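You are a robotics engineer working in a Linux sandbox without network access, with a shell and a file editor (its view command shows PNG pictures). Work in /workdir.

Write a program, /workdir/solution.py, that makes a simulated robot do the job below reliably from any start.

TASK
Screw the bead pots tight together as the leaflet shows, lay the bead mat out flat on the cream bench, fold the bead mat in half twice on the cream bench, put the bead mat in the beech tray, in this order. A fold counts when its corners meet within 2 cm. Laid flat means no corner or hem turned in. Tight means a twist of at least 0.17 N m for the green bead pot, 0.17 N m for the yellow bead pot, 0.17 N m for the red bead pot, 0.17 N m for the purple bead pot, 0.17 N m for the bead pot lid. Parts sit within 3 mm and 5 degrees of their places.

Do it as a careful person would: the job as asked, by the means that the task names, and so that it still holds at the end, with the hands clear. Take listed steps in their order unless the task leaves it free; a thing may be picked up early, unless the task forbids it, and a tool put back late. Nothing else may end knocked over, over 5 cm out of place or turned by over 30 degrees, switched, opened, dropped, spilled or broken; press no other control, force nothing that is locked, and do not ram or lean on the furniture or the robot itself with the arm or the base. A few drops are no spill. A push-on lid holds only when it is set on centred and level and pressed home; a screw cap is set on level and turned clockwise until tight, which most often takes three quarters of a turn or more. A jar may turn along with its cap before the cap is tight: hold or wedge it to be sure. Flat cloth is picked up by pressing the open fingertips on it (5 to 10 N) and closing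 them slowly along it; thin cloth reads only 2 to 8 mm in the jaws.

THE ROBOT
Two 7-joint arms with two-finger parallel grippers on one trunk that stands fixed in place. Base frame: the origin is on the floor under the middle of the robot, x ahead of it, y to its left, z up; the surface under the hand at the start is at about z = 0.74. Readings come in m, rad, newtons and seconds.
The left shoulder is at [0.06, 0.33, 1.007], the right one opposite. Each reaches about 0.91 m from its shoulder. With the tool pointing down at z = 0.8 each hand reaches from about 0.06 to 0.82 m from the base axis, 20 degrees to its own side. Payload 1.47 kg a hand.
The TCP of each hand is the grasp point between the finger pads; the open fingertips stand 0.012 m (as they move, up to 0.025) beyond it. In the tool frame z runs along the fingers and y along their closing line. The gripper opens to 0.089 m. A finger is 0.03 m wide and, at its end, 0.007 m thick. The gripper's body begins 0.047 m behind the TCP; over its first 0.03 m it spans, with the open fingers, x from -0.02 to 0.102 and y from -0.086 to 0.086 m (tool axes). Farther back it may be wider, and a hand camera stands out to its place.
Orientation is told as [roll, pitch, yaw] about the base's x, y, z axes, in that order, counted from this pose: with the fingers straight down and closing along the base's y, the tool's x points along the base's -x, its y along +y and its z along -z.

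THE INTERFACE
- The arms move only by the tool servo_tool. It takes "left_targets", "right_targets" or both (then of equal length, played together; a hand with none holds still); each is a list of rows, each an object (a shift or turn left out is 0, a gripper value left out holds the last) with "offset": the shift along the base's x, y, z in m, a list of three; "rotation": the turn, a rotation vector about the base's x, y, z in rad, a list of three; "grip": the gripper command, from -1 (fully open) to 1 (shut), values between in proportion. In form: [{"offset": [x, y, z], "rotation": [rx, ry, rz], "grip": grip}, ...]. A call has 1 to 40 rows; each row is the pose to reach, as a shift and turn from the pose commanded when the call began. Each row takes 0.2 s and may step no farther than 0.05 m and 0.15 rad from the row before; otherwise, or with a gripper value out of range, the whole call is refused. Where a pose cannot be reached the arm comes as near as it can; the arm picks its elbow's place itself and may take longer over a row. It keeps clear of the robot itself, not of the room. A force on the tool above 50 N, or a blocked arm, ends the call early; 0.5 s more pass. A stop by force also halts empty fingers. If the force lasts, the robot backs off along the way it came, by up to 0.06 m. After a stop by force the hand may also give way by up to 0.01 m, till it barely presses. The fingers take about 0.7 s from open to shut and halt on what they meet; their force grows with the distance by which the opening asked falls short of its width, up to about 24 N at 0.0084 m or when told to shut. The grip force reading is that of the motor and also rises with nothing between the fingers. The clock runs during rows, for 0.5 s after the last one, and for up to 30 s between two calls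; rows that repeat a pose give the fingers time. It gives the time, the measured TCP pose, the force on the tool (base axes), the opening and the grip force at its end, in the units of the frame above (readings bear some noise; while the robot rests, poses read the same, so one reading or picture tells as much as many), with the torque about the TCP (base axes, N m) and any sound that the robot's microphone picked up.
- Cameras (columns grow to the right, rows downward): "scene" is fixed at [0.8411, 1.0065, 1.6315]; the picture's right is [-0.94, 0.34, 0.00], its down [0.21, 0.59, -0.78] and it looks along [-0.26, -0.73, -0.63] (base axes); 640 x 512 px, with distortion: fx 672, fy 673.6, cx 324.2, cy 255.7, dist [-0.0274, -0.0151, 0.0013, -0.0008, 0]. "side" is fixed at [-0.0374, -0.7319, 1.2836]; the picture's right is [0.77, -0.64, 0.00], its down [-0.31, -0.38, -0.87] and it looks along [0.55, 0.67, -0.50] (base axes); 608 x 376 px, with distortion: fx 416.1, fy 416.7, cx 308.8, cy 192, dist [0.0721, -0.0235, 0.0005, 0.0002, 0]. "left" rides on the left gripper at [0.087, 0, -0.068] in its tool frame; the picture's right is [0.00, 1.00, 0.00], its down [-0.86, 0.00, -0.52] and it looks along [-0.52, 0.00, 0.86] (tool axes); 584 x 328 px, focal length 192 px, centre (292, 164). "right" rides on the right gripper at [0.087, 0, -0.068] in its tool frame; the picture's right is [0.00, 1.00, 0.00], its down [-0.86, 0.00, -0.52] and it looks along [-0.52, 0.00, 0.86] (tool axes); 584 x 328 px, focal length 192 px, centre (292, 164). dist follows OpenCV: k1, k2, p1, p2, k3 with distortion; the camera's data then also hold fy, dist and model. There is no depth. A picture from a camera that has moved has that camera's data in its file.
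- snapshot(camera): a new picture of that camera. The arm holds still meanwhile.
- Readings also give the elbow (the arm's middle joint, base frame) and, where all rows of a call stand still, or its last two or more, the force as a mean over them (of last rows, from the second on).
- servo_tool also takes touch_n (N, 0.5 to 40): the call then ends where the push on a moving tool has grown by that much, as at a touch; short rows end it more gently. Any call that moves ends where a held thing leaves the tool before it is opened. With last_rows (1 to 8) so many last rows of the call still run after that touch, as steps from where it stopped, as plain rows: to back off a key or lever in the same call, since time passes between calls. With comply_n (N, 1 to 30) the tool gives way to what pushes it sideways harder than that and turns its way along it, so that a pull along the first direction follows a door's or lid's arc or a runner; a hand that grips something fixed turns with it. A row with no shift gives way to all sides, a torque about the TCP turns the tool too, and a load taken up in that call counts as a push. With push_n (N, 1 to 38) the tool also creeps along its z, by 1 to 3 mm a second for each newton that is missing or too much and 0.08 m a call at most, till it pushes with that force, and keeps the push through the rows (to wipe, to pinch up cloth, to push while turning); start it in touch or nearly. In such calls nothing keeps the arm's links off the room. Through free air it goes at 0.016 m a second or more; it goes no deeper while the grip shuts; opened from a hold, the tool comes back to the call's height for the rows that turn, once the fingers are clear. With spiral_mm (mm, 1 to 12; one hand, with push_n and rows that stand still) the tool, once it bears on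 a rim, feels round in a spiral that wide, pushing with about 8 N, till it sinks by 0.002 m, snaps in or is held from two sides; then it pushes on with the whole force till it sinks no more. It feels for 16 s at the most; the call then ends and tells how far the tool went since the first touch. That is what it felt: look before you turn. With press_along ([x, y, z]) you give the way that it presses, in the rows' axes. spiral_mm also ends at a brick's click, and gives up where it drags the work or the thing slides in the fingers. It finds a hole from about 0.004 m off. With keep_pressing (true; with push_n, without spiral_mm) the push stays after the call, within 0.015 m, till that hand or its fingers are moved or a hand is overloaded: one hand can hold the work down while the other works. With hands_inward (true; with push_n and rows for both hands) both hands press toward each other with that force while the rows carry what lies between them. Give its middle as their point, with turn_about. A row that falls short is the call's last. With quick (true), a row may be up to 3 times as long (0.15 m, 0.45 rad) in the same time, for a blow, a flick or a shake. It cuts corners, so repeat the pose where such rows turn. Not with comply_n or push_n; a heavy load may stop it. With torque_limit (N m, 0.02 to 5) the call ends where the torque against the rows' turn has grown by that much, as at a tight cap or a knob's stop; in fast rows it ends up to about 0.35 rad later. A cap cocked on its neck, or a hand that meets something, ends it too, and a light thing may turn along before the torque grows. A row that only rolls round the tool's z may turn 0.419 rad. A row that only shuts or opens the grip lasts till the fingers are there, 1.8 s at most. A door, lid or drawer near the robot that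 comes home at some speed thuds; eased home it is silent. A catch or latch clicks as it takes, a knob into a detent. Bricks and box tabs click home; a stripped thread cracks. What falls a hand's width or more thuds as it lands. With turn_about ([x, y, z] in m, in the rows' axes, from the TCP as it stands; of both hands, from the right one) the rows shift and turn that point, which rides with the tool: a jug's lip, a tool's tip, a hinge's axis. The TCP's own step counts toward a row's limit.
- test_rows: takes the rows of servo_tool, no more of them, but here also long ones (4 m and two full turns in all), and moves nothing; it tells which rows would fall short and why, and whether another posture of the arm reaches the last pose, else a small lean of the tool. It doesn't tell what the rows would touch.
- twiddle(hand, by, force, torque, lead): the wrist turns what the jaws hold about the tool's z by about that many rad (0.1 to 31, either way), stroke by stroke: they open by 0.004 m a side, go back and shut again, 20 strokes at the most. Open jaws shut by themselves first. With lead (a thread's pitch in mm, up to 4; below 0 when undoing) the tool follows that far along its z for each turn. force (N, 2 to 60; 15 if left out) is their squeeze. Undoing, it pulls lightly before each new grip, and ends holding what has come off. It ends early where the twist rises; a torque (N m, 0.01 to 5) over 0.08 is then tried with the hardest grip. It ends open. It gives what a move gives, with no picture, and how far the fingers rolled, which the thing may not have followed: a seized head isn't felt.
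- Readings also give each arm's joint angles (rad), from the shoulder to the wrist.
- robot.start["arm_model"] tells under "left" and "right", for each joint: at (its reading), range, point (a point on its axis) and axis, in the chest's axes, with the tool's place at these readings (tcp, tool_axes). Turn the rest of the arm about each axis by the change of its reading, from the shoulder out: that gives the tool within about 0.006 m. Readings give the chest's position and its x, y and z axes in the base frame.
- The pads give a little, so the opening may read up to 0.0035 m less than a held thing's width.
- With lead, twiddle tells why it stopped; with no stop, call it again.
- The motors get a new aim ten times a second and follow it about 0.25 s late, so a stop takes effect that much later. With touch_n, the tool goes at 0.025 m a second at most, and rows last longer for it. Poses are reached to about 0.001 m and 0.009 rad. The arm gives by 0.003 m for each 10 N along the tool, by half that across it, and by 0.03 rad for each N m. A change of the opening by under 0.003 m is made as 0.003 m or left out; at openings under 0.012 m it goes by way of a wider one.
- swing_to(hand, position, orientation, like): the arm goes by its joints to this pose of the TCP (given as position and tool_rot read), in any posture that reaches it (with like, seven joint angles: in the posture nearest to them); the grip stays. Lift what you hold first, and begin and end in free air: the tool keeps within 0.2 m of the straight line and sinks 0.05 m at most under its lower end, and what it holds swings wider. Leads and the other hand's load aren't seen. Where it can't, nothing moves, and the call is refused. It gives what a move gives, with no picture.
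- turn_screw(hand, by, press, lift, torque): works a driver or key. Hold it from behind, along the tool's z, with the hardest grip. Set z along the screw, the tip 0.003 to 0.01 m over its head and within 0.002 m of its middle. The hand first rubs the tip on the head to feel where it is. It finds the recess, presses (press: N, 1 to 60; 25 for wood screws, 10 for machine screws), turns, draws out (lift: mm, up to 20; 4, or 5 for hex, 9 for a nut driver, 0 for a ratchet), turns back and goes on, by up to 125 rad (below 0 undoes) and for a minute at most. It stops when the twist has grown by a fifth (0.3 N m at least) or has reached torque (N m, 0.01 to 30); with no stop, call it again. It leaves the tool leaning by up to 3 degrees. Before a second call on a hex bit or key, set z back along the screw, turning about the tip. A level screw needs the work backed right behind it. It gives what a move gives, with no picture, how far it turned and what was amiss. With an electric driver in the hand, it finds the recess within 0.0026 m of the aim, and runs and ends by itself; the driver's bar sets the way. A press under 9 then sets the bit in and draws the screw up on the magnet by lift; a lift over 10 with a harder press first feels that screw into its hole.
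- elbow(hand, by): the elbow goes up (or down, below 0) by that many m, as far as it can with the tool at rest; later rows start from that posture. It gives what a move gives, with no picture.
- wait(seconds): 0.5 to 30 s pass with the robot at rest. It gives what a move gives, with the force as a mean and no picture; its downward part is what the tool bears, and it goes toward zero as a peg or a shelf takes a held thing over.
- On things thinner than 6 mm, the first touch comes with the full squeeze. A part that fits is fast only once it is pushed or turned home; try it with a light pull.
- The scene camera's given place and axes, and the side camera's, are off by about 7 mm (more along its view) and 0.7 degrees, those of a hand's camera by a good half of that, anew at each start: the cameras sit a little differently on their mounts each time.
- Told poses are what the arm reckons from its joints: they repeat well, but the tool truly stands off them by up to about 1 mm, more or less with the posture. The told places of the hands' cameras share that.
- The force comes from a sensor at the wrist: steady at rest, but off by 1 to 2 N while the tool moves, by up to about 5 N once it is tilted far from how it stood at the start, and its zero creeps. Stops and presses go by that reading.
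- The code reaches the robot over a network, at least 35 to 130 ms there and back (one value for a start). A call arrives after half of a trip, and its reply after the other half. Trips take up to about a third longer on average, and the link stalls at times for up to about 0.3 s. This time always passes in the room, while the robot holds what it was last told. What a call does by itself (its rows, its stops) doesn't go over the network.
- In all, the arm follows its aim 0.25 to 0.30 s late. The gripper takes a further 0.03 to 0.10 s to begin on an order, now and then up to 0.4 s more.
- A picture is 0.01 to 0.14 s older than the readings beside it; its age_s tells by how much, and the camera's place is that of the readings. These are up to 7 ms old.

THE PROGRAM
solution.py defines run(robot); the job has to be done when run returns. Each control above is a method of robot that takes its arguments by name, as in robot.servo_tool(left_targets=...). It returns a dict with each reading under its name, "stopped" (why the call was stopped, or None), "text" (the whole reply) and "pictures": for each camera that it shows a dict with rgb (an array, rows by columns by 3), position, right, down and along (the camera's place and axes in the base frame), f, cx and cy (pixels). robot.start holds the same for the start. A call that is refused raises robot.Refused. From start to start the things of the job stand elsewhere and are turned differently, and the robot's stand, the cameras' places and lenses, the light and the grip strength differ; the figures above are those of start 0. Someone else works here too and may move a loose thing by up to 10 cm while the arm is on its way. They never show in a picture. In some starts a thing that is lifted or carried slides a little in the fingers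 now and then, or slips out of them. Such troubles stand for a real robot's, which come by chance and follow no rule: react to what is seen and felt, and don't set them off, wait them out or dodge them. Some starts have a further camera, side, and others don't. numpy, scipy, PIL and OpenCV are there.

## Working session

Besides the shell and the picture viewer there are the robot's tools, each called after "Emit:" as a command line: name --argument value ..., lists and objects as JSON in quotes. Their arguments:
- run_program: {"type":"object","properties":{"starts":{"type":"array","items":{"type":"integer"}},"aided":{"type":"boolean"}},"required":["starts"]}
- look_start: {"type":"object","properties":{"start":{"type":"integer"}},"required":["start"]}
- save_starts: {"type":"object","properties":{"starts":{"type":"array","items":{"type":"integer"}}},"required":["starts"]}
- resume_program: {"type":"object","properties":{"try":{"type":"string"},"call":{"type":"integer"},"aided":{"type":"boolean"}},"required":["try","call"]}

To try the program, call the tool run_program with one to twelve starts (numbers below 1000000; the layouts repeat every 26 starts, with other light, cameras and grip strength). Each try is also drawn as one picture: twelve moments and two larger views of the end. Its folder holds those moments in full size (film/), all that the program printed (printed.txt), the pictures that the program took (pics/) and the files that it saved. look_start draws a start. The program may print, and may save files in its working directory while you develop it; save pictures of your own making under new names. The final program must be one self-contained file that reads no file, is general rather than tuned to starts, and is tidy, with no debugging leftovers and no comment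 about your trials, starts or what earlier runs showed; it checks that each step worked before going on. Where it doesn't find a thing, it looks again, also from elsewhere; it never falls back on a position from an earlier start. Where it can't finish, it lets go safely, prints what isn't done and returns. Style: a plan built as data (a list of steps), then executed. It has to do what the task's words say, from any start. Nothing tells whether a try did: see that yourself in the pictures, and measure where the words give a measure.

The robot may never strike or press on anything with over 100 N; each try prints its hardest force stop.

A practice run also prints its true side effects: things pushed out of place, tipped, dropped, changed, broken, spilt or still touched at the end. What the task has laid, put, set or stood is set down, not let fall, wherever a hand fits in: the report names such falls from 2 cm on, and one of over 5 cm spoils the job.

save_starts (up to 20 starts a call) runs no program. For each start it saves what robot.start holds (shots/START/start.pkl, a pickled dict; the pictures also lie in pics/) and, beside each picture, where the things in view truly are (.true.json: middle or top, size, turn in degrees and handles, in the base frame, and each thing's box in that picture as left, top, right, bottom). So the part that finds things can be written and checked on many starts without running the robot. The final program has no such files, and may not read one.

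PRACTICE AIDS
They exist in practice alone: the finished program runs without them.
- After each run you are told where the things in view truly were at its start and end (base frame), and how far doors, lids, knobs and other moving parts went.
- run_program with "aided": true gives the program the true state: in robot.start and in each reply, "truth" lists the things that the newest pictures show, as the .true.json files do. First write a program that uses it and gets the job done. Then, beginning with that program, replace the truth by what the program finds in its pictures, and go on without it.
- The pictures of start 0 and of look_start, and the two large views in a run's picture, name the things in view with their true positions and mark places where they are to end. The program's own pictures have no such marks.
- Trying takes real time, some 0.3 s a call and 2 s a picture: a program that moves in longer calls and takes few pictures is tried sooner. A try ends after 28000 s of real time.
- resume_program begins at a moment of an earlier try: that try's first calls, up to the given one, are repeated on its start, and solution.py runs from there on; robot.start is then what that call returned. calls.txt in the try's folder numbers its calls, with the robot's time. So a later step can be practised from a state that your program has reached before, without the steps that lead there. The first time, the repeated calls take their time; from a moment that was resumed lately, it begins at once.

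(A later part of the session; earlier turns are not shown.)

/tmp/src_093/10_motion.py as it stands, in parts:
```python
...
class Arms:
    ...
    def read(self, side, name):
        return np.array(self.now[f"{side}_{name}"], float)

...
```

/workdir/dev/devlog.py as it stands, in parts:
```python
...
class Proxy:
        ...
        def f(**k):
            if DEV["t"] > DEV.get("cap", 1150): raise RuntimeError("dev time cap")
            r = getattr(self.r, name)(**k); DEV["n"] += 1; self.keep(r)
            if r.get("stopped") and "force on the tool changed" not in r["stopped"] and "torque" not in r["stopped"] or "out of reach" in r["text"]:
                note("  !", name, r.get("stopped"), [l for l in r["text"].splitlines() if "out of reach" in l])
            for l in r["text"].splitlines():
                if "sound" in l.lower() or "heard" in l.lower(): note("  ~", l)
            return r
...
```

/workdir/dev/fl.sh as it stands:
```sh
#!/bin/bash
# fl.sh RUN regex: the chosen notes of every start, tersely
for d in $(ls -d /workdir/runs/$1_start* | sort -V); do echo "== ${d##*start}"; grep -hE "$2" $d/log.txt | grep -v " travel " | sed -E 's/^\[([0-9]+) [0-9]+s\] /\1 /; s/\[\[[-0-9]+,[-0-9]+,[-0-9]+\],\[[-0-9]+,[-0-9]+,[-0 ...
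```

```bash
cd /workdir/dev; ./fl.sh 093 'STEP lay|lopsided|drawn|folded\?|ironed|SETBACK|slid|in tray|END' 130 | sed 's/END.*GAP/END GAP/'
```

```text
== 52
301 STEP lay the bead mat out flat
452 lopsided [3. 2.] [0,-9]
455 drawn L[-6,-8,-1]R[-4,-6,7] rim b22/17 t28/24
461 folded? [-0.1 10.2] -5 0.509 7 L[-5,-8,-1]R[-4,-6,5] GAP 9
486 ironed Q[[-5,-6,0],[-7,1,3],[-2,-7,12]]
486 STEP slide the bead mat to the bench's edge
491 folded? [1.4 6.4] 3 0.263 3 Q[[-5,-6,0],[-7,1,3],[-2,-7,12]] GAP 14
498 slid Q[[-3,-6,-3],[-6,0,-1],[-8,-8,12]] top 17
529 in tray -0.0227
529 folded? [2.1 3.2] -13 0.242 11 Q[[-5,-6,-3],[-10,-6,-3],[-14,-15,6]] GAP 21
531 END B[719,392,16]/0 26:309 26:175 26:354 26:172 17:111 top[0,0]/0 open 0.25 top 34 d01,23,03,12,02,13 [21,5,8,14,12,16] [[588,
== 53
279 STEP lay the bead mat out flat
486 lopsided [2. 0.] [6,3]
489 drawn L[-2,-5,4]R[-5,5,5] rim b30/12 t25/17
495 folded? [0.6 8.4] -5 0.509 6 L[1,-3,5]R[-6,5,5] GAP 9
520 ironed Q[[0,-3,4],[13,6,7],[-44,-127,1]]
520 STEP slide the bead mat to the bench's edge
525 folded? [52.7 50.4] -3 0.316 54 Q[[0,-3,4],[13,6,7],[-44,-127,1]] GAP 145
525 SETBACK the corners of the fold do not meet
525 STEP lay the bead mat out flat
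611 END B[719,331,16]/0 26:314 26:63 26:62 26:281 17:278 top[0,0]/0 open 0.57 top 29 d01,23,03,12,02,13 [313,266,126,220,193,289] 
== 54
195 END B[547,29,16]/0 26:2 26:134 29:110 top[0,0]/0 open 0.35 top 48 d01,23,03,12,02,13 [125,262,154,195,260,72] [[436,335,20],[5
== 56
298 STEP lay the bead mat out flat
436 lopsided [ 3. 28.] [1,42]
516 lopsided [ 2. 11.] [-3,28]
519 drawn L[-7,-1,0]R[2,37,17] rim b25/9 t-9/26
525 folded? [1.1 8.8] 3 0.512 6 L[-6,-1,1]R[2,36,13] GAP 38
551 ironed Q[[-6,-1,2],[46,-8,4],[-23,-114,7]]
551 STEP slide the bead mat to the bench's edge
556 folded? [37.6 39.3] 5 0.313 31 Q[[-6,-1,2],[46,-8,4],[-23,-114,7]] GAP 127
556 SETBACK the corners of the fold do not meet
556 STEP lay the bead mat out flat
620 END B[701,491,16]/0 26:156 26:69 26:281 26:342 17:242 top[0,0]/0 open 0.83 top 31 d01,23,03,12,02,13 [304,340,253,170,375,391]
== 57
293 STEP lay the bead mat out flat
494 lopsided [-2. 7.] [3,-2]
497 drawn L[-5,-3,5]R[-10,4,5] rim b34/15 t28/20
503 folded? [-1.6 10.8] -2 0.502 9 L[-4,-2,5]R[-9,6,4] GAP 12
528 ironed Q[[-3,-1,6],[8,-3,13],[-48,-169,1]]
528 STEP slide the bead mat to the bench's edge
533 folded? [47.3 37. ] -5 0.309 29 Q[[-3,-1,6],[8,-3,13],[-48,-169,1]] GAP 176
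533 SETBACK the corners of the fold do not meet
533 STEP lay the bead mat out flat
602 END B[700,502,16]/0 26:32 26:320 26:225 26:11 17:159 top[0,0]/0 open 0.49 top 34 d01,23,03,12,02,13 [267,295,47,140,253,297] [
== 58
294 STEP lay the bead mat out flat
412 lopsided [26. 26.] [25,20]
445 lopsided [27. 26.] [26,19]
489 lopsided [15. 13.] [18,4]
492 drawn L[19,3,8]R[17,5,6] rim b37/26 t28/32
498 folded? [2.4 7.4] 0 0.509 7 L[18,1,10]R[17,7,6] GAP 21
524 ironed Q[[18,2,8],[9,-10,3],[-6,-4,6]]
524 STEP slide the bead mat to the bench's edge
529 folded? [ 3.8 11. ] 5 0.267 9 Q[[18,2,8],[9,-10,3],[-6,-4,6]] GAP 25
536 slid Q[[17,2,13],[8,-10,9],[-7,-4,11]] top 29
567 in tray -0.0304
567 folded? [ 0.7 18.6] 10 0.259 13 Q[[11,7,8],[10,-4,5],[-12,-1,4]] GAP 25
567 SETBACK the corners of the fold do not meet
567 STEP lay the bead mat out flat
596 END B[696,517,16]/0 26:297 26:37 26:26 26:23 17:320 top[0,0]/0 open 0.14 top 421 d01,23,03,12,02,13 [201,270,197,122,93,349] [
== 59
265 STEP lay the bead mat out flat
503 lopsided [ 2. 32.] [12,25]
547 lopsided [ 1. 29.] [8,25]
569 lopsided [ 2. 19.] [7,16]
603 lopsided [ 1. 30.] [6,24]
633 END B[720,357,16]/0 26:48 26:310 26:194 26:244 17:155 top[0,0]/0 open 0.24 top 269 d01,23,03,12,02,13 [341,256,181,189,345,351
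== 60
274 STEP lay the bead mat out flat
374 lopsided [2. 0.] [-2,-2]
377 drawn L[-4,4,9]R[-2,5,13] rim b30/19 t25/32
383 folded? [ 1.8 10.4] -3 0.511 5 L[-2,5,9]R[-2,4,15] GAP 16
408 ironed Q[[-3,6,5],[-8,1,7],[-7,-4,18]]
408 STEP slide the bead mat to the bench's edge
413 folded? [ 4.6 10.2] 4 0.27 6 Q[[-3,6,5],[-8,1,7],[-7,-4,18]] GAP 20
420 slid Q[[-8,5,6],[-11,0,5],[-15,-5,16]] top 16
450 in tray -0.0167
450 folded? [1.5 7.6] 5 0.26 5 Q[[-3,4,2],[-8,0,2],[-7,-2,12]] GAP 14
452 END B[700,501,16]/0 26:132 26:318 26:309 26:68 17:292 top[0,0]/0 open 0.27 top 29 d01,23,03,12,02,13 [6,14,5,10,12,8] [[513,-3
== 61
257 STEP lay the bead mat out flat
594 END B[721,356,16]/0 26:42 26:158 26:133 26:79 17:10 top[0,0]/0 open 0.87 top 24 d01,23,03,12,02,13 [287,274,204,249,386,331] [
== 63
275 STEP lay the bead mat out flat
433 lopsided [ 3. -2.] [0,1]
436 drawn L[-5,-6,0]R[-4,2,7] rim b28/19 t26/26
442 folded? [ 4.3 12. ] -2 0.511 5 L[-5,-6,0]R[-4,2,7] GAP 8
468 ironed Q[[-4,-5,1],[-14,-10,2],[-16,-9,5]]
468 STEP slide the bead mat to the bench's edge
473 folded? [ 2.5 15.9] 14 0.274 8 Q[[-4,-5,1],[-14,-10,2],[-16,-9,5]] GAP 19
481 slid Q[[-3,-4,0],[-14,-10,-5],[-17,-9,-1]] top 16
509 in tray -0.0112
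509 folded? [ 0. 12.9] 7 0.259 9 Q[[-4,-8,1],[-14,-13,0],[-16,-16,0]] GAP 23
511 END B[695,517,16]/0 26:132 26:353 26:238 26:17 17:28 top[0,0]/0 open 0.27 top 31 d01,23,03,12,02,13 [11,23,9,4,14,19] [[557,-2
== 64
314 STEP lay the bead mat out flat
446 lopsided [-1. 23.] [5,30]
479 lopsided [ 0. 21.] [5,27]
512 lopsided [-1. 22.] [4,31]
581 lopsided [4. 4.] [2,2]
584 drawn L[-1,-2,1]R[-3,4,9] rim b29/16 t24/25
590 folded? [-2. 7.5] 3 0.5 7 L[-2,-2,1]R[-3,3,11] GAP 12
615 END B[695,511,16]/0 26:212 26:293 26:328 26:65 17:28 top[0,0]/0 open 0.27 top 16 d01,23,03,12,02,13 [14,15,2,2,13,15] [[505,33
== 65
173 END B[501,-10,16]/0 26:170 top[0,0]/0 open 0.25 top 46 d01,23,03,12,02,13 [123,104,91,76,165,41] [[494,287,25],[547,178,5],[50
```

```bash
cd /workdir/dev; grep -vE "travel|fit " ../runs/093_start54/log.txt | sed -n '/screw on the red/,$p' | head -32 | cut -c1-170; echo; grep -vE "travel|fit " ../runs/093_start65/log.txt | sed -n '/screw on the yellow/,$p' | head -24| cut -c1-170; sed -n '/def locate/,/^def /p' src/50_worker.py; sed -n '/def search/,/^    def /p' src/50_worker.py
```

```text
[114 168s] STEP screw on the red bead pot
[117 175s] hover red bead pot left 4.81 0.0 0.074 [0.6647 0.211 ] ('err', [0.7, -0.0])
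[120 178s] down [0.6646 0.2119] ('err', [0.6, 0.9]) None
[126 186s] line up [ 0.5186 -0.035 ] ('err', [0.6, 1.0]) held [0.4375 2.1875] ('err', [1.1, 3.1]) 0.2905
[132 192s] set on 0.0047 [-2.2  1.1  8.8] B[519,-36,15]/0 27:2 26:134 30:112 top[0, -3]/3
[134 196s]   ! servo_tool stopped in row 11 (left hand): the force on the tool passed its limit at 50 N (the readings are from after the stop); the commanded pose is now 
[141 210s] search blue bead pot [0.635 0.033] 0.4815
[144 217s] search blue bead pot [0.638 0.036] 0.4813
[146 219s] search blue bead pot [0.638 0.036] 0.4813
[148 226s]   ! servo_tool None ['left hand out of reach, approached as far as the arm can: row 11 (row 11: the arm is stretched; short by 0.007 m and 0.017 rad)']
[149 226s] search blue bead pot [0.644 0.039] 0.4744
[151 233s]   ! servo_tool None ['right hand out of reach, approached as far as the arm can: row 11 (row 11: joint 7 at its end (1 is at the shoulder); short by 0.013 m an
[152 233s] search blue bead pot [0.644 0.039] 0.4744
[155 241s] search blue bead pot [0.644 0.039] 0.4744
[158 252s] hover red bead pot right -2.69 0.8 0.074 None None
[162 260s] search red bead pot [ 0.689 -0.042] 0.7581
[165 269s] moved red bead pot [ 0.689 -0.042] [0.586 0.035] 0.7009
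[165 269s] hover red bead pot right -1.07 0.35 0.074 [0.5961 0.0389] ('err', [-41.9, 5.9])
[167 274s] hover red bead pot right 0.1 -0.35 0.074 None None
[171 284s] search red bead pot [0.569 0.09 ] 0.9508
[173 289s] moved red bead pot [0.569 0.09 ] [0.52  0.143] 0.6897
[173 289s] hover red bead pot left 2.56 0.35 0.074 [0.5109 0.1529] ('err', [-59.1, 50.9])
[175 291s] hover red bead pot left 2.63 0.0 0.074 None None
[178 298s] search red bead pot [0.593 0.066] 0.9508
[180 300s] hover red bead pot left -0.21 0.0 0.074 None None
[183 304s] search red bead pot [0.587 0.048] 0.9288
[185 307s] hover red bead pot left 0.01 0.0 0.074 None None
[188 310s] search red bead pot [0.575 0.015] 0.8973
[190 313s] hover red bead pot left -0.05 0.0 0.074 None None
[193 317s] search red bead pot [ 0.563 -0.036] 0.8246
[193 317s] TROUBLE the red bead pot could not be taken
[195 317s] END B[547,29,16]/0 26:2 26:134 29:110 top[0, 0]/0 open 0.35 top 48 d01,23,03,12,02,13 [125, 262, 154, 195, 260, 72] [[436,335,20],[511,236,9],[395,79,4],[574,2

[72 94s] STEP screw on the yellow bead pot
[73 98s]    elbow right [-0.0981 -0.446   1.231 ] [ 0.405 -0.801 -1.005  2.351 -0.672  1.351 -2.501]
[74 100s]    elbow right [-0.045  -0.358   1.2838] [-0.051 -0.494 -0.695  2.391 -0.342  1.161 -2.786]
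[76 103s] moved bead pot lid [0.6646 0.1945] [0.6396 0.0345] 1.0
[76 103s] hover yellow bead pot left 1.96 0.0 0.074 [0.6808 0.1442] ('err', [-0.2, -0.8])
[79 106s] down [0.6811 0.1446] ('err', [0.1, -0.4]) None
[83 117s]   ! servo_tool stopped in row 28 (left hand): the held thing left the tool; the commanded pose is now the measured one []
[83 117s] lost yellow bead pot [0.6187 0.0913 0.8533] stopped in row 28 (left hand): the held thing left the tool; the commanded pose is now the measured one
[88 128s] search yellow bead pot [0.769 0.148] 0.9137
[90 130s] hover yellow bead pot left -0.25 -0.35 0.074 None None
[93 134s] search yellow bead pot [0.769 0.148] 0.9052
[95 136s] hover yellow bead pot left -0.25 -0.35 0.074 None None
[98 139s] search yellow bead pot [0.769 0.148] 0.8709
[100 142s] hover yellow bead pot left -0.25 -0.35 0.074 [0.7799 0.1419] ('err', [12.9, -6.1])
[103 145s] down None None None
[106 147s] hover yellow bead pot left -0.26 -0.35 0.074 [0.7735 0.1463] ('err', [6.5, -1.7])
[109 151s] down [0.7786 0.1449] ('err', [11.6, -3.1]) None
[118 169s] hover yellow bead pot left 4.74 0.0 0.074 None None
[122 179s] search yellow bead pot [0.682 0.16 ] 0.6259
[125 188s] hover yellow bead pot left 4.73 0.0 0.074 None None
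[129 199s] search yellow bead pot [0.682 0.16 ] 0.6371
[132 208s] hover yellow bead pot left 4.73 0.0 0.074 None None
[136 218s] search yellow bead pot [0.682 0.163] 0.6453
[139 227s] hover yellow bead pot left 4.74 0.0 0.074 None None
    def locate(self, side, part, close=False):
        """Looks at a part from where the hand is and keeps track of its neighbours; returns its place or None."""
        view = self.look(side)
        for neighbour, xy in list(self.scene.places.items()):
            if neighbour is not part and dist(xy, self.arms.at(side)[:2]) < 0.2:
                self.keep_track(view, neighbour)
        for neighbour, xy in self.scene.places.items():
            if dist(xy, view.origin[:2]) < dist(self.scene.places[part], view.origin[:2]):
                view.hide(can_corners(xy, self.scene.height(neighbour)))
        if self.hang[side]:
            view.hide(can_corners(self.arms.at(side)[:2], 0.02) + (0, 0, self.arms.pose(side).height - self.hang[side]))
        xy = self.outline_place(view, part, self.scene.places[part], 0.009) if close else None
        if xy is None and not self.hang[side]:
            rough, sure = self.keep_track(view, part)
            xy = self.outline_place(view, part, rough, 0.014) if sure > 0.42 else None
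        if xy is None:
            return None
        if dist(xy, self.scene.places[part]) > 0.005:
            self.moved(part, xy)
        self.add_sighting(view, part, xy)
        self.calibrate()
        self.scene.places[part] = self.outline(view, part, xy).fit(0.004)[0]
        return self.scene.places[part]

    def lookouts(self):
        """Poses from which the hands, between them, see the whole bench."""
        near, middle = self.scene.bench.low[0], self.scene.bench.centre[1]
        for forward, aside in ((0.2, 0.3), (0.2, 0.0), (0.2, -0.3), (0.36, 0.42), (0.36, -0.42), (0.08, 0.12)):
            xy = np.array([near + forward, middle + aside])
            side = "left" if xy[1] > -0.02 else "right"
            while not reaches(side, Pose(above(xy, 0.22), 0.0)):
                xy += 0.02 * unit(SHOULDER[side][:2] - xy)
            yield side, Pose(above(xy, 0.22), bearing(side, xy) + OUTWARD[side] * 0.1, 0.15, FULL_OPENING)

    def search(self, part):
        """Looks round the bench till a part is seen."""
        for side in SIDES:
            if self.arms.pose(side).height < 0.2:
                self.arms.go(side, self.arms.pose(side).over(self.arms.at(side), 0.21))
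        views, grid = [], Grid(self.scene.bench.low, self.scene.bench.high, 0.003)
        for side, pose in self.lookouts():
            self.rest(other_side(side))
            self.travel(side, pose)
            views.append(self.look(side))
            xy, sure = self.recognise(views, part, grid)
            note("search", part.name, xy, sure)  # dev
            if sure > 0.62:
                break
        if sure < 0.35:
            raise Trouble(f"the {part.name} is nowhere to be seen")
        self.moved(part, xy)

    def map_mat(self, views):
        """Notes where the heaped mat lies."""
        scene = self.scene
        covered = fused(views, scene.grid, mat_share, 0.02)[0] > 0.45
        if BLUE in scene.places:
            covered &= np.linalg.norm(scene.grid.points - scene.places[BLUE], axis=-1) > 0.036
        scene.note_mat(largest_patch(covered & (scene.leaflet.outside(scene.grid.points) > 0)))


def survey(worker):
    def search(self, part):
        """Looks round the bench till a part is seen."""
        for side in SIDES:
            if self.arms.pose(side).height < 0.2:
                self.arms.go(side, self.arms.pose(side).over(self.arms.at(side), 0.21))
        views, grid = [], Grid(self.scene.bench.low, self.scene.bench.high, 0.003)
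        for side, pose in self.lookouts():
            self.rest(other_side(side))
            self.travel(side, pose)
            views.append(self.look(side))
            xy, sure = self.recognise(views, part, grid)
            note("search", part.name, xy, sure)  # dev
            if sure > 0.62:
                break
        if sure < 0.35:
            raise Trouble(f"the {part.name} is nowhere to be seen")
        self.moved(part, xy)

    def map_mat(self, views):
```

```bash
cd /workdir/dev; ./fl.sh 093 'end depth|floor|scooped|turned [-0-9.]+ (Q|L)|  ! ' 170 | grep -vE "^== (54|65|59|61)"; for s in 58 59 64; do echo == $s; grep -B4 lopsided ../runs/093_start$s/log.txt | grep -E "mat area|lopsided|pinched" | head -6 | cut -c1-210; done
```

```text
== 52
108 ! servo_tool stopped in row 9 (left hand): the held thing left the tool; the commanded pose is now the measured one []
464 end depth 0.0163 rim b20/14 t26/19
469 floor 0.0014 0.3
473 scooped right 0.0024 0.0022 [-0.7 0. 3. ] L[-5,-8,-1]R[-9,7,17] rim b17/26 t10/43
475 turned 0.4192 Q[[-4,-7,-1],[-4,-10,18],[6,-22,24]]
506 end depth 0.0256 0.335 None [0.3024 0.017 ] [[ 0.307 0.094 -0.009]
514 scooped right 0 0.0104 [ 0.2 -0.4 3.4] Q[[-8,-7,5],[-13,-2,10],[-15,-8,22]] rim -312/-6 -318/-11 -311/11 -317/-1
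524 ! elbow None ['right hand out of reach,approached as far as the arm can: row 1']
== 53
27 ! elbow None ['left hand out of reach,approached as far as the arm can: row 1']
70 ! elbow None ['left hand out of reach,approached as far as the arm can: row 1']
498 end depth 0.0171 rim b29/12 t24/17
503 floor 0.0014 0.6
507 scooped right 0.0032 0.002 [0.4 0.5 0.3] L[1,-3,5]R[11,-7,12] rim b18/19 t26/31
509 turned 0.4731 Q[[0,-3,5],[7,-15,29],[-42,-169,0]]
537 ! servo_tool None ['left hand out of reach,approached as far as the arm can: row 20 (row 20: the arm is stretched; short by 0.003 m and 0.07 rad)']
538 ! servo_tool None ['left hand out of reach,approached as far as the arm can: row 1 (row 1: the arm is stretched; short by 0.003 m and 0.105 rad)']
27 ! elbow None ['left hand out of reach,approached as far as the arm can: row 1']
74 ! servo_tool stopped in row 7 (left hand): the held thing left the tool; the commanded pose is now the measured one []
79 ! elbow None ['left hand out of reach,approached as far as the arm can: row 1']
134 ! servo_tool stopped in row 11 (left hand): the force on the tool passed its limit at 50 N (the readings are from after the stop); the commanded pose is now the measu
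148 ! servo_tool None ['left hand out of reach,approached as far as the arm can: row 11 (row 11: the arm is stretched; short by 0.007 m and 0.017 rad)']
151 ! servo_tool None ['right hand out of reach,approached as far as the arm can: row 11 (row 11: joint 7 at its end (1 is at the shoulder); short by 0.013 m and 0.017 ra
== 56
13 ! elbow None ['left hand out of reach,approached as far as the arm can: row 1']
528 end depth 0.022 rim b24/12 t-9/25
533 floor 0.0007 1.2
537 scooped right 0.003 0.002 [-0.1 2.8 2.8] L[-6,-1,1]R[1,29,23] rim b25/6 t-2/29
539 turned 0.7962 Q[[-6,0,1],[40,-10,4],[-25,-116,6]]
== 57
506 end depth 0.0212 rim b33/16 t26/20
511 floor 0.0013 0.2
515 scooped right 0.0033 0.002 [ 0.3 -1. 0.3] L[-4,-2,5]R[8,-6,12] rim b20/21 t27/33
517 turned 0.6885 Q[[-4,-2,5],[0,-24,32],[-29,-195,2]]
545 ! servo_tool None ['left hand out of reach,approached as far as the arm can: row 19 (row 19: the arm is stretched; short by 0.004 m and 0.14 rad)']
546 ! servo_tool None ['left hand out of reach,approached as far as the arm can: row 1 (row 1: the arm is stretched; short by 0.002 m and 0.122 rad)']
== 58
157 ! elbow None ['right hand out of reach,approached as far as the arm can: row 1']
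195 ! elbow None ['left hand out of reach,approached as far as the arm can: row 1']
297 ! servo_tool None ['left hand out of reach,approached as far as the arm can: row 1 (row 1: joint 3,7 at its end (1 is at the shoulder); short by 0.004 m and 0.017 rad
501 end depth 0.0138 rim b30/28 t20/34
507 floor 0.0019 0.9
511 scooped right 0.0039 0.0027 [1.4 1.4 3.1] L[18,1,10]R[15,9,4] rim b28/29 t16/33
513 turned 0.3654 Q[[18,0,13],[9,-18,19],[-5,-19,33]]
544 end depth 0.028 0.285 None [ 0.2485 -0.001 ] [[ 0.258 0.073 -0.005]
549 ! servo_tool None ["right hand out of reach,approached as far as the arm can: row 4 (row 4: the arm would meet the robot's body; short by 0.003 m and 0 rad)"]
556 scooped right 0 0.0127 [2.5 0.4 7.5] Q[[19,7,-3],[13,-6,4],[3,-1,17]] rim -274/12 -262/15 -262/32 -260/19
14 ! elbow None ['left hand out of reach,approached as far as the arm can: row 1']
28 ! elbow None ['right hand out of reach,approached as far as the arm can: row 1']
358 ! servo_tool stopped in row 1 (right hand): the held thing left the tool; the commanded pose is now the measured one []
== 60
342 ! elbow None ['left hand out of reach,approached as far as the arm can: row 1']
386 end depth 0.0196 rim b29/17 t25/32
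391 floor 0.0015 0.5
395 scooped right 0.0026 0.0026 [0.7 1.4 4.5] L[-2,5,9]R[-3,10,11] rim b14/30 t4/41
397 turned 0.85 Q[[-3,5,7],[2,1,11],[4,-16,36]]
428 end depth 0.0273 0.285 None [ 0.2507 -0.054 ] [[ 0.262 0.018 -0.011]
433 ! servo_tool None ["right hand out of reach,approached as far as the arm can: row 5 (row 5: the arm would meet the robot's body; short by 0.004 m and 0 rad)"]
440 scooped right 0 0.008 [ 2.5 -0.8 14. ] Q[[-6,5,5],[-6,1,5],[-7,-1,23]] rim -332/12 -326/7 -327/30 -329/12
427 ! servo_tool None ['left hand out of reach,approached as far as the arm can: row 21 (row 21: the arm is stretched; short by 0.003 m and 0.14 rad)']
428 ! servo_tool None ['left hand out of reach,approached as far as the arm can: row 1 (row 1: the arm is stretched; short by 0.002 m and 0.105 rad)']
== 63
445 end depth 0.0139 rim b24/23 t22/30
447 ! elbow None ['left hand out of reach,approached as far as the arm can: row 1']
451 floor 0.0015 0.3
455 scooped right 0.0025 0.0028 [-0.5 1.6 3.5] L[-5,-6,0]R[-3,2,1] rim b18/37 t16/38
457 turned 0.7962 Q[[-4,-6,0],[-4,-19,22],[-1,-20,31]]
475 ! elbow None ['left hand out of reach,approached as far as the arm can: row 1']
489 end depth 0.0145 0.28 None [ 0.2585 -0.0186] [[ 0.263 0.055 -0.009]
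491 ! elbow None ['left hand out of reach,approached as far as the arm can: row 1']
498 scooped right 0 0.0088 [1.3 0.3 5.7] Q[[-5,-4,12],[-6,-13,6],[-21,-12,34]] rim -326/-3 -329/-15 -320/19 -317/-9
== 64
75 ! servo_tool stopped in row 12 (left hand): the held thing left the tool; the commanded pose is now the measured one []
593 end depth 0.0183 rim b26/15 t22/26
598 floor 0.0015 0.8
602 scooped right 0.0027 0.0024 [-1.3 0.7 5.3] L[-2,-2,1]R[-4,3,-1] rim b11/30 t7/29
604 turned 0.85 Q[[0,-1,1],[-5,-48,20],[-1,-42,26]]
13 ! elbow None ['left hand out of reach,approached as far as the arm can: row 1']
83 ! servo_tool stopped in row 28 (left hand): the held thing left the tool; the commanded pose is now the measured one []
== 58
[409 634s] pinched {'left': (0.0024, 0.0341), 'right': (0.0024, 0.0352)}
[412 634s] lopsided [26. 26.] [25, 20]
[442 700s] pinched {'left': (0.0024, 0.0342), 'right': (0.0019, 0.0353)}
[445 700s] lopsided [27. 26.] [26, 19]
[486 786s] pinched {'left': (0.0024, 0.0328), 'right': (0.0024, 0.034)}
[489 786s] lopsided [15. 13.] [18, 4]
== 59
[500 770s] pinched {'left': (0.0023, 0.0348), 'right': (0.0021, 0.0342)}
[503 770s] lopsided [ 2. 32.] [12, 25]
[544 849s] pinched {'left': (0.0023, 0.0344), 'right': (0.0021, 0.0354)}
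[547 849s] lopsided [ 1. 29.] [8, 25]
[566 886s] pinched {'left': (0.0023, 0.0347), 'right': (0.0023, 0.0356)}
[569 886s] lopsided [ 2. 19.] [7, 16]
== 64
[443 685s] pinched {'left': (0.0024, 0.0324), 'right': (0.0024, 0.0342)}
[446 685s] lopsided [-1. 23.] [5, 30]
[476 743s] pinched {'left': (0.0024, 0.0331), 'right': (0.0024, 0.0342)}
[479 743s] lopsided [ 0. 21.] [5, 27]
[509 804s] pinched {'left': (0.0024, 0.0335), 'right': (0.0024, 0.0351)}
[512 804s] lopsided [-1. 22.] [4, 31]
```

```bash
cd /workdir/dev; ls ../runs/093_start65/pics | tail -4; python3 - <<'EOF'
import cv2, numpy as np, glob
R='/workdir/runs/093_start%d/'
def near(s,n):
    fs=sorted(glob.glob(R%s+'m*.png')); return min(fs,key=lambda f:abs(int(f[-7:-4])-n))
rows=[]
ims=[cv2.imread(near(s,n)) for s,n in ((53,504),(57,512),(52,470),(60,392))]
rows.append(np.hstack([cv2.resize(i,(350,300)) for i in ims]))
ims=[cv2.imread(near(s,n)) for s,n in ((58,404),(59,495),(64,438),(56,428))]
rows.append(np.hstack([cv2.resize(i,(350,262)) for i in ims]))
cv2.imwrite('/workdir/view/s.png',np.vstack(rows))
EOF
for s in 58:404 59:495 64:438 56:428; do grep -E "mat area" ../runs/093_start${s%:*}/log.txt | awk -v n=${s#*:} '{k=substr($1,2)+0; if (k<=n+1) l=$0} END{print l}' | cut -c1-220; done; grep -hE "^\[(4[0-9][0-9]) " ../runs/093_start58/log.txt | sed -n 1,12p | cut -c1-200
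```

```text
206_left.json
206_left.png
207_right.json
207_right.png
[403 613s] mat area 0.99 True open 0.97 top 10 d01,23,03,12,02,13 [354, 349, 248, 247, 432, 428] [[284,161,10],[293,-193,2],[540,-187,7],[532,162,1]]
[494 753s] mat area 0.997 True open 0.96 top 26 d01,23,03,12,02,13 [350, 341, 235, 249, 428, 416] [[508,159,12],[505,-191,1],[256,-187,2],[273,153,26]]
[437 664s] mat area 0.983 True open 0.96 top 12 d01,23,03,12,02,13 [348, 347, 250, 250, 427, 430] [[438,160,4],[432,-188,1],[682,-190,1],[688,157,1]]
[427 625s] mat area 1.003 True open 0.98 top 10 d01,23,03,12,02,13 [349, 348, 250, 253, 436, 423] [[425,151,2],[449,-197,1],[702,-186,3],[675,161,10]]
[400 612s]    travel end [ 0.195 -0.312  1.271] [-0.031  0.311  0.442  1.59   0.03   1.644 -2.733]
[403 613s] mat area 0.99 True open 0.97 top 10 d01,23,03,12,02,13 [354, 349, 248, 247, 432, 428] [[284,161,10],[293,-193,2],[540,-187,7],[532,162,1]]
[403 613s] travel left [([0.401, 0.138, 0.838], 1.6)]
[404 616s]    travel end [0.0899 0.3031 1.3019] [-0.049 -0.052  0.564  2.506  0.049  0.677 -1.054]
[404 616s] travel right [([0.411, -0.168, 0.838], -1.5)]
[405 620s]    travel end [ 0.086  -0.3068  1.303 ] [-0.054 -0.073  0.492  2.531  0.054  0.67  -1.211]
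[409 634s] pinched {'left': (0.0024, 0.0341), 'right': (0.0024, 0.0352)}
[412 634s] lopsided [26. 26.] [25, 20]
[415 645s] travel right [([0.484, -0.145, 0.99], 0.0)]
[416 648s]    travel end [ 0.1941 -0.3098  1.2719] [-0.009  0.304  0.414  1.593  0.033  1.639 -2.738]
[416 648s] travel left [([0.484, 0.115, 0.99], 0.0)]
[417 652s]    travel end [0.203  0.306  1.2671] [-0.002  0.346  0.476  1.552  0.023  1.635 -2.665]
```

View /workdir/view/s.png

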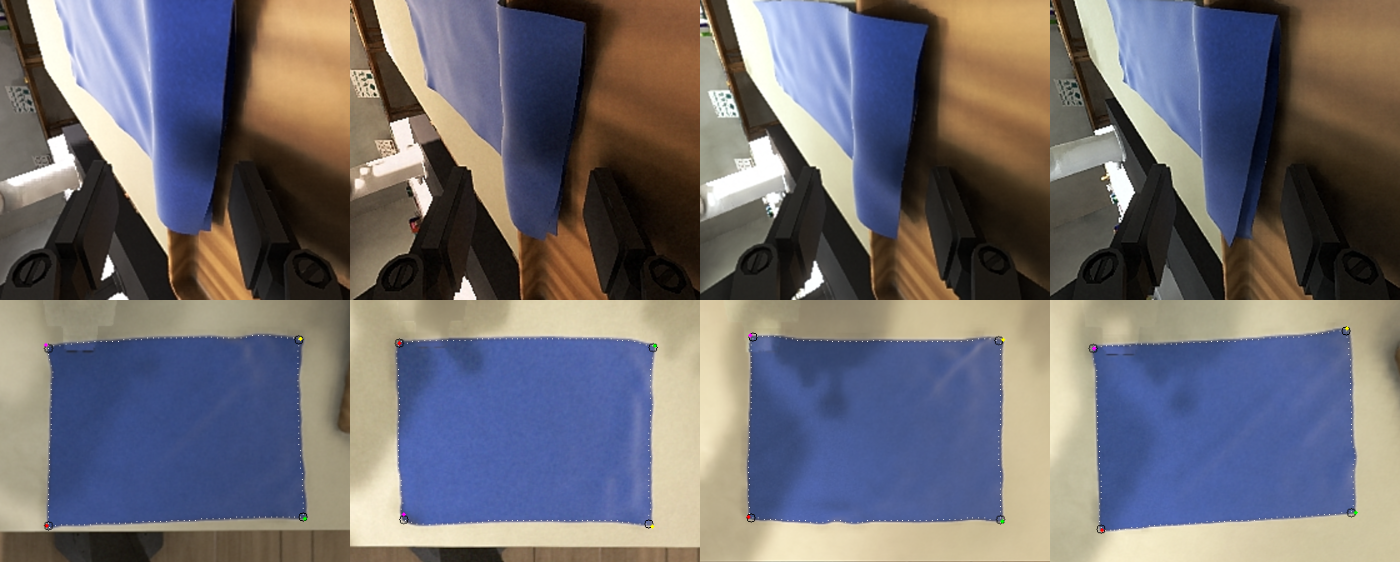

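```bash
cd /workdir/dev; python3 - <<'EOF'
import cv2, numpy as np, glob
R='/workdir/runs/093_start65/'
fs=sorted(glob.glob(R+'pics/*left.png'))
def near(n): return min(fs,key=lambda f:abs(int(f.split('/')[-1][:3])-n))
import re
print(open(R+'calls.txt').read().splitlines()[100:119])
ims=[cv2.imread(f)[40:328,110:470] for f in (fs[-3],fs[-4],near(108),near(114))]
cv2.imwrite('/workdir/view/s.png',np.hstack(ims))
EOF
sed -n '/def travel/,/^    def [a-z_]*(self, side, part/p' src/50_worker.py | head -60; python3 - <<'EOF'
import re,glob,numpy as np
A=[]
for f in sorted(glob.glob('/workdir/runs/0[89][0-9]_start*/log.txt')):
    if '088' in f or int(f.split('/')[3][:3])<83: continue
    for l in open(f):
        if 'ironed Q' in l:
            q=np.array(eval(l.split('ironed Q')[1]))
            if abs(q[:,:2]).max()<25: A.append(q); print(f.split('/')[3],q.tolist())
print(np.mean(A,0),np.std(A,0))
EOF
```

```text
['101 142.9 s servo_tool', '102 144.8 s servo_tool', '103 144.9 s snapshot', '104 146.1 s servo_tool', '105 147.2 s servo_tool', '106 147.3 s snapshot', '107 148.8 s servo_tool', '108 150.6 s servo_tool', '109 150.7 s snapshot', '110 151.8 s servo_tool', '111 153.5 s servo_tool', '112 155.1 s servo_tool', '113 157.5 s servo_tool', '114 158.5 s servo_tool', '115 159.6 s servo_tool', '116 164.7 s servo_tool', '117 168.7 s servo_tool', '118 168.8 s snapshot', '119 170.2 s servo_tool']
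    def travel(self, side, goal, settle=1):
        """Moves a hand through free air; returns why it stopped early, if it did."""
        arms = self.arms
        width = max(arms.opening(side), goal.width or 0.0)
        way = route(self.scene, side, arms.pose(side), goal, width, self.hang[side], self.balls(other_side(side)))
        if way is None:
            raise Setback(f"the {side} hand finds no free way")
        note("travel", side, [(p.at.round(3).tolist(), round(p.yaw, 1)) for p in way])  # dev
        way = [replace(pose, width=goal.width) for pose in way]
        stopped = arms.go(side, *way, step=0.04 - 0.05 * math.sqrt(self.hang[side]), settle=settle)
        if stopped == "out of reach" and arms.awkward(side) and not self.hang[side]:
            arms.resettle(side, self.rest_pose(side).at)
        note("   travel end", arms.read(side, "elbow"), arms.read(side, "joint angles"))  # dev
        if not self.hang[side]:
            arms.raise_elbow(side)
        return stopped

    def rest_pose(self, side):
        outward = OUTWARD[side]
        aside = np.clip(outward * self.scene.bench.centre[1] + 0.55, 0.15, 0.6)
        return Pose(above((0.3, outward * aside), 0.23), outward * 0.9, width=FULL_OPENING)

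    def rest(self, side):
        if dist(self.arms.at(side), self.rest_pose(side).at) > 0.03:
            self.travel(side, self.rest_pose(side), settle=0)

    def outline(self, view, part, guess):
        return Outline(view, self.scene.stack_of(part), guess)

    def outline_place(self, view, part, guess, reach=0.012):
        """The exact place of a part, or of the tower, that stands near a guess, or None."""
        xy, contrast = self.outline(view, part, guess).fit(reach)
        DEV["n"] > 13 and note("   fit", part.name, contrast)  # dev
        return xy if contrast > 0.17 and np.abs(xy - guess).max() < reach else None

    def add_sighting(self, view, part, xy):
        landmark = self.landmarks.setdefault(part, len(self.sightings))
        self.sightings.append(Sighting(view, landmark, xy, *self.outline(view, part, xy).stretches(xy)))

    def calibrate(self):
        if self.sightings:
            places = calibrate(list(self.cameras.values()), self.sightings)
            self.scene.places.update({part: places[landmark] for part, landmark in self.landmarks.items()})

    def moved(self, part, xy=None):
        """Notes a part's new place, or that it has none."""
        self.landmarks.pop(part, None)
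        self.scene.places.pop(part, None)
        if xy is not None:
            self.scene.places[part] = np.array(xy[:2])

    def recognise(self, views, part, grid):
        free = (self.scene.leaflet.outside(grid.points) > 0.01) & (self.scene.bench.outside(grid.points) < -0.012)
        return spot(views, self.scene.stack_of(part), grid, free)

    def keep_track(self, view, part):
        """Notes it if a view shows that a part was moved; returns how surely it shows the part."""
        last = self.scene.places[part]
        xy, sure = self.recognise([view], part, Grid.around(last, 0.16, 0.003))
        if dist(xy, last) > 0.03 and sure > 0.6:
083_start11 [[-4, 2, 2], [0, -1, 3], [4, -3, 19]]
093_start52 [[-5, -6, 0], [-7, 1, 3], [-2, -7, 12]]
093_start58 [[18, 2, 8], [9, -10, 3], [-6, -4, 6]]
093_start60 [[-3, 6, 5], [-8, 1, 7], [-7, -4, 18]]
093_start63 [[-4, -5, 1], [-14, -10, 2], [-16, -9, 5]]
[[ 0.4 -0.2  3.2]
 [-4.  -3.8  3.6]
 [-5.4 -5.4 12. ]] [[8.822698   4.57820926 2.92574777]
 [7.87400787 5.11468474 1.74355958]
 [6.56048779 2.24499443 5.83095189]]
```

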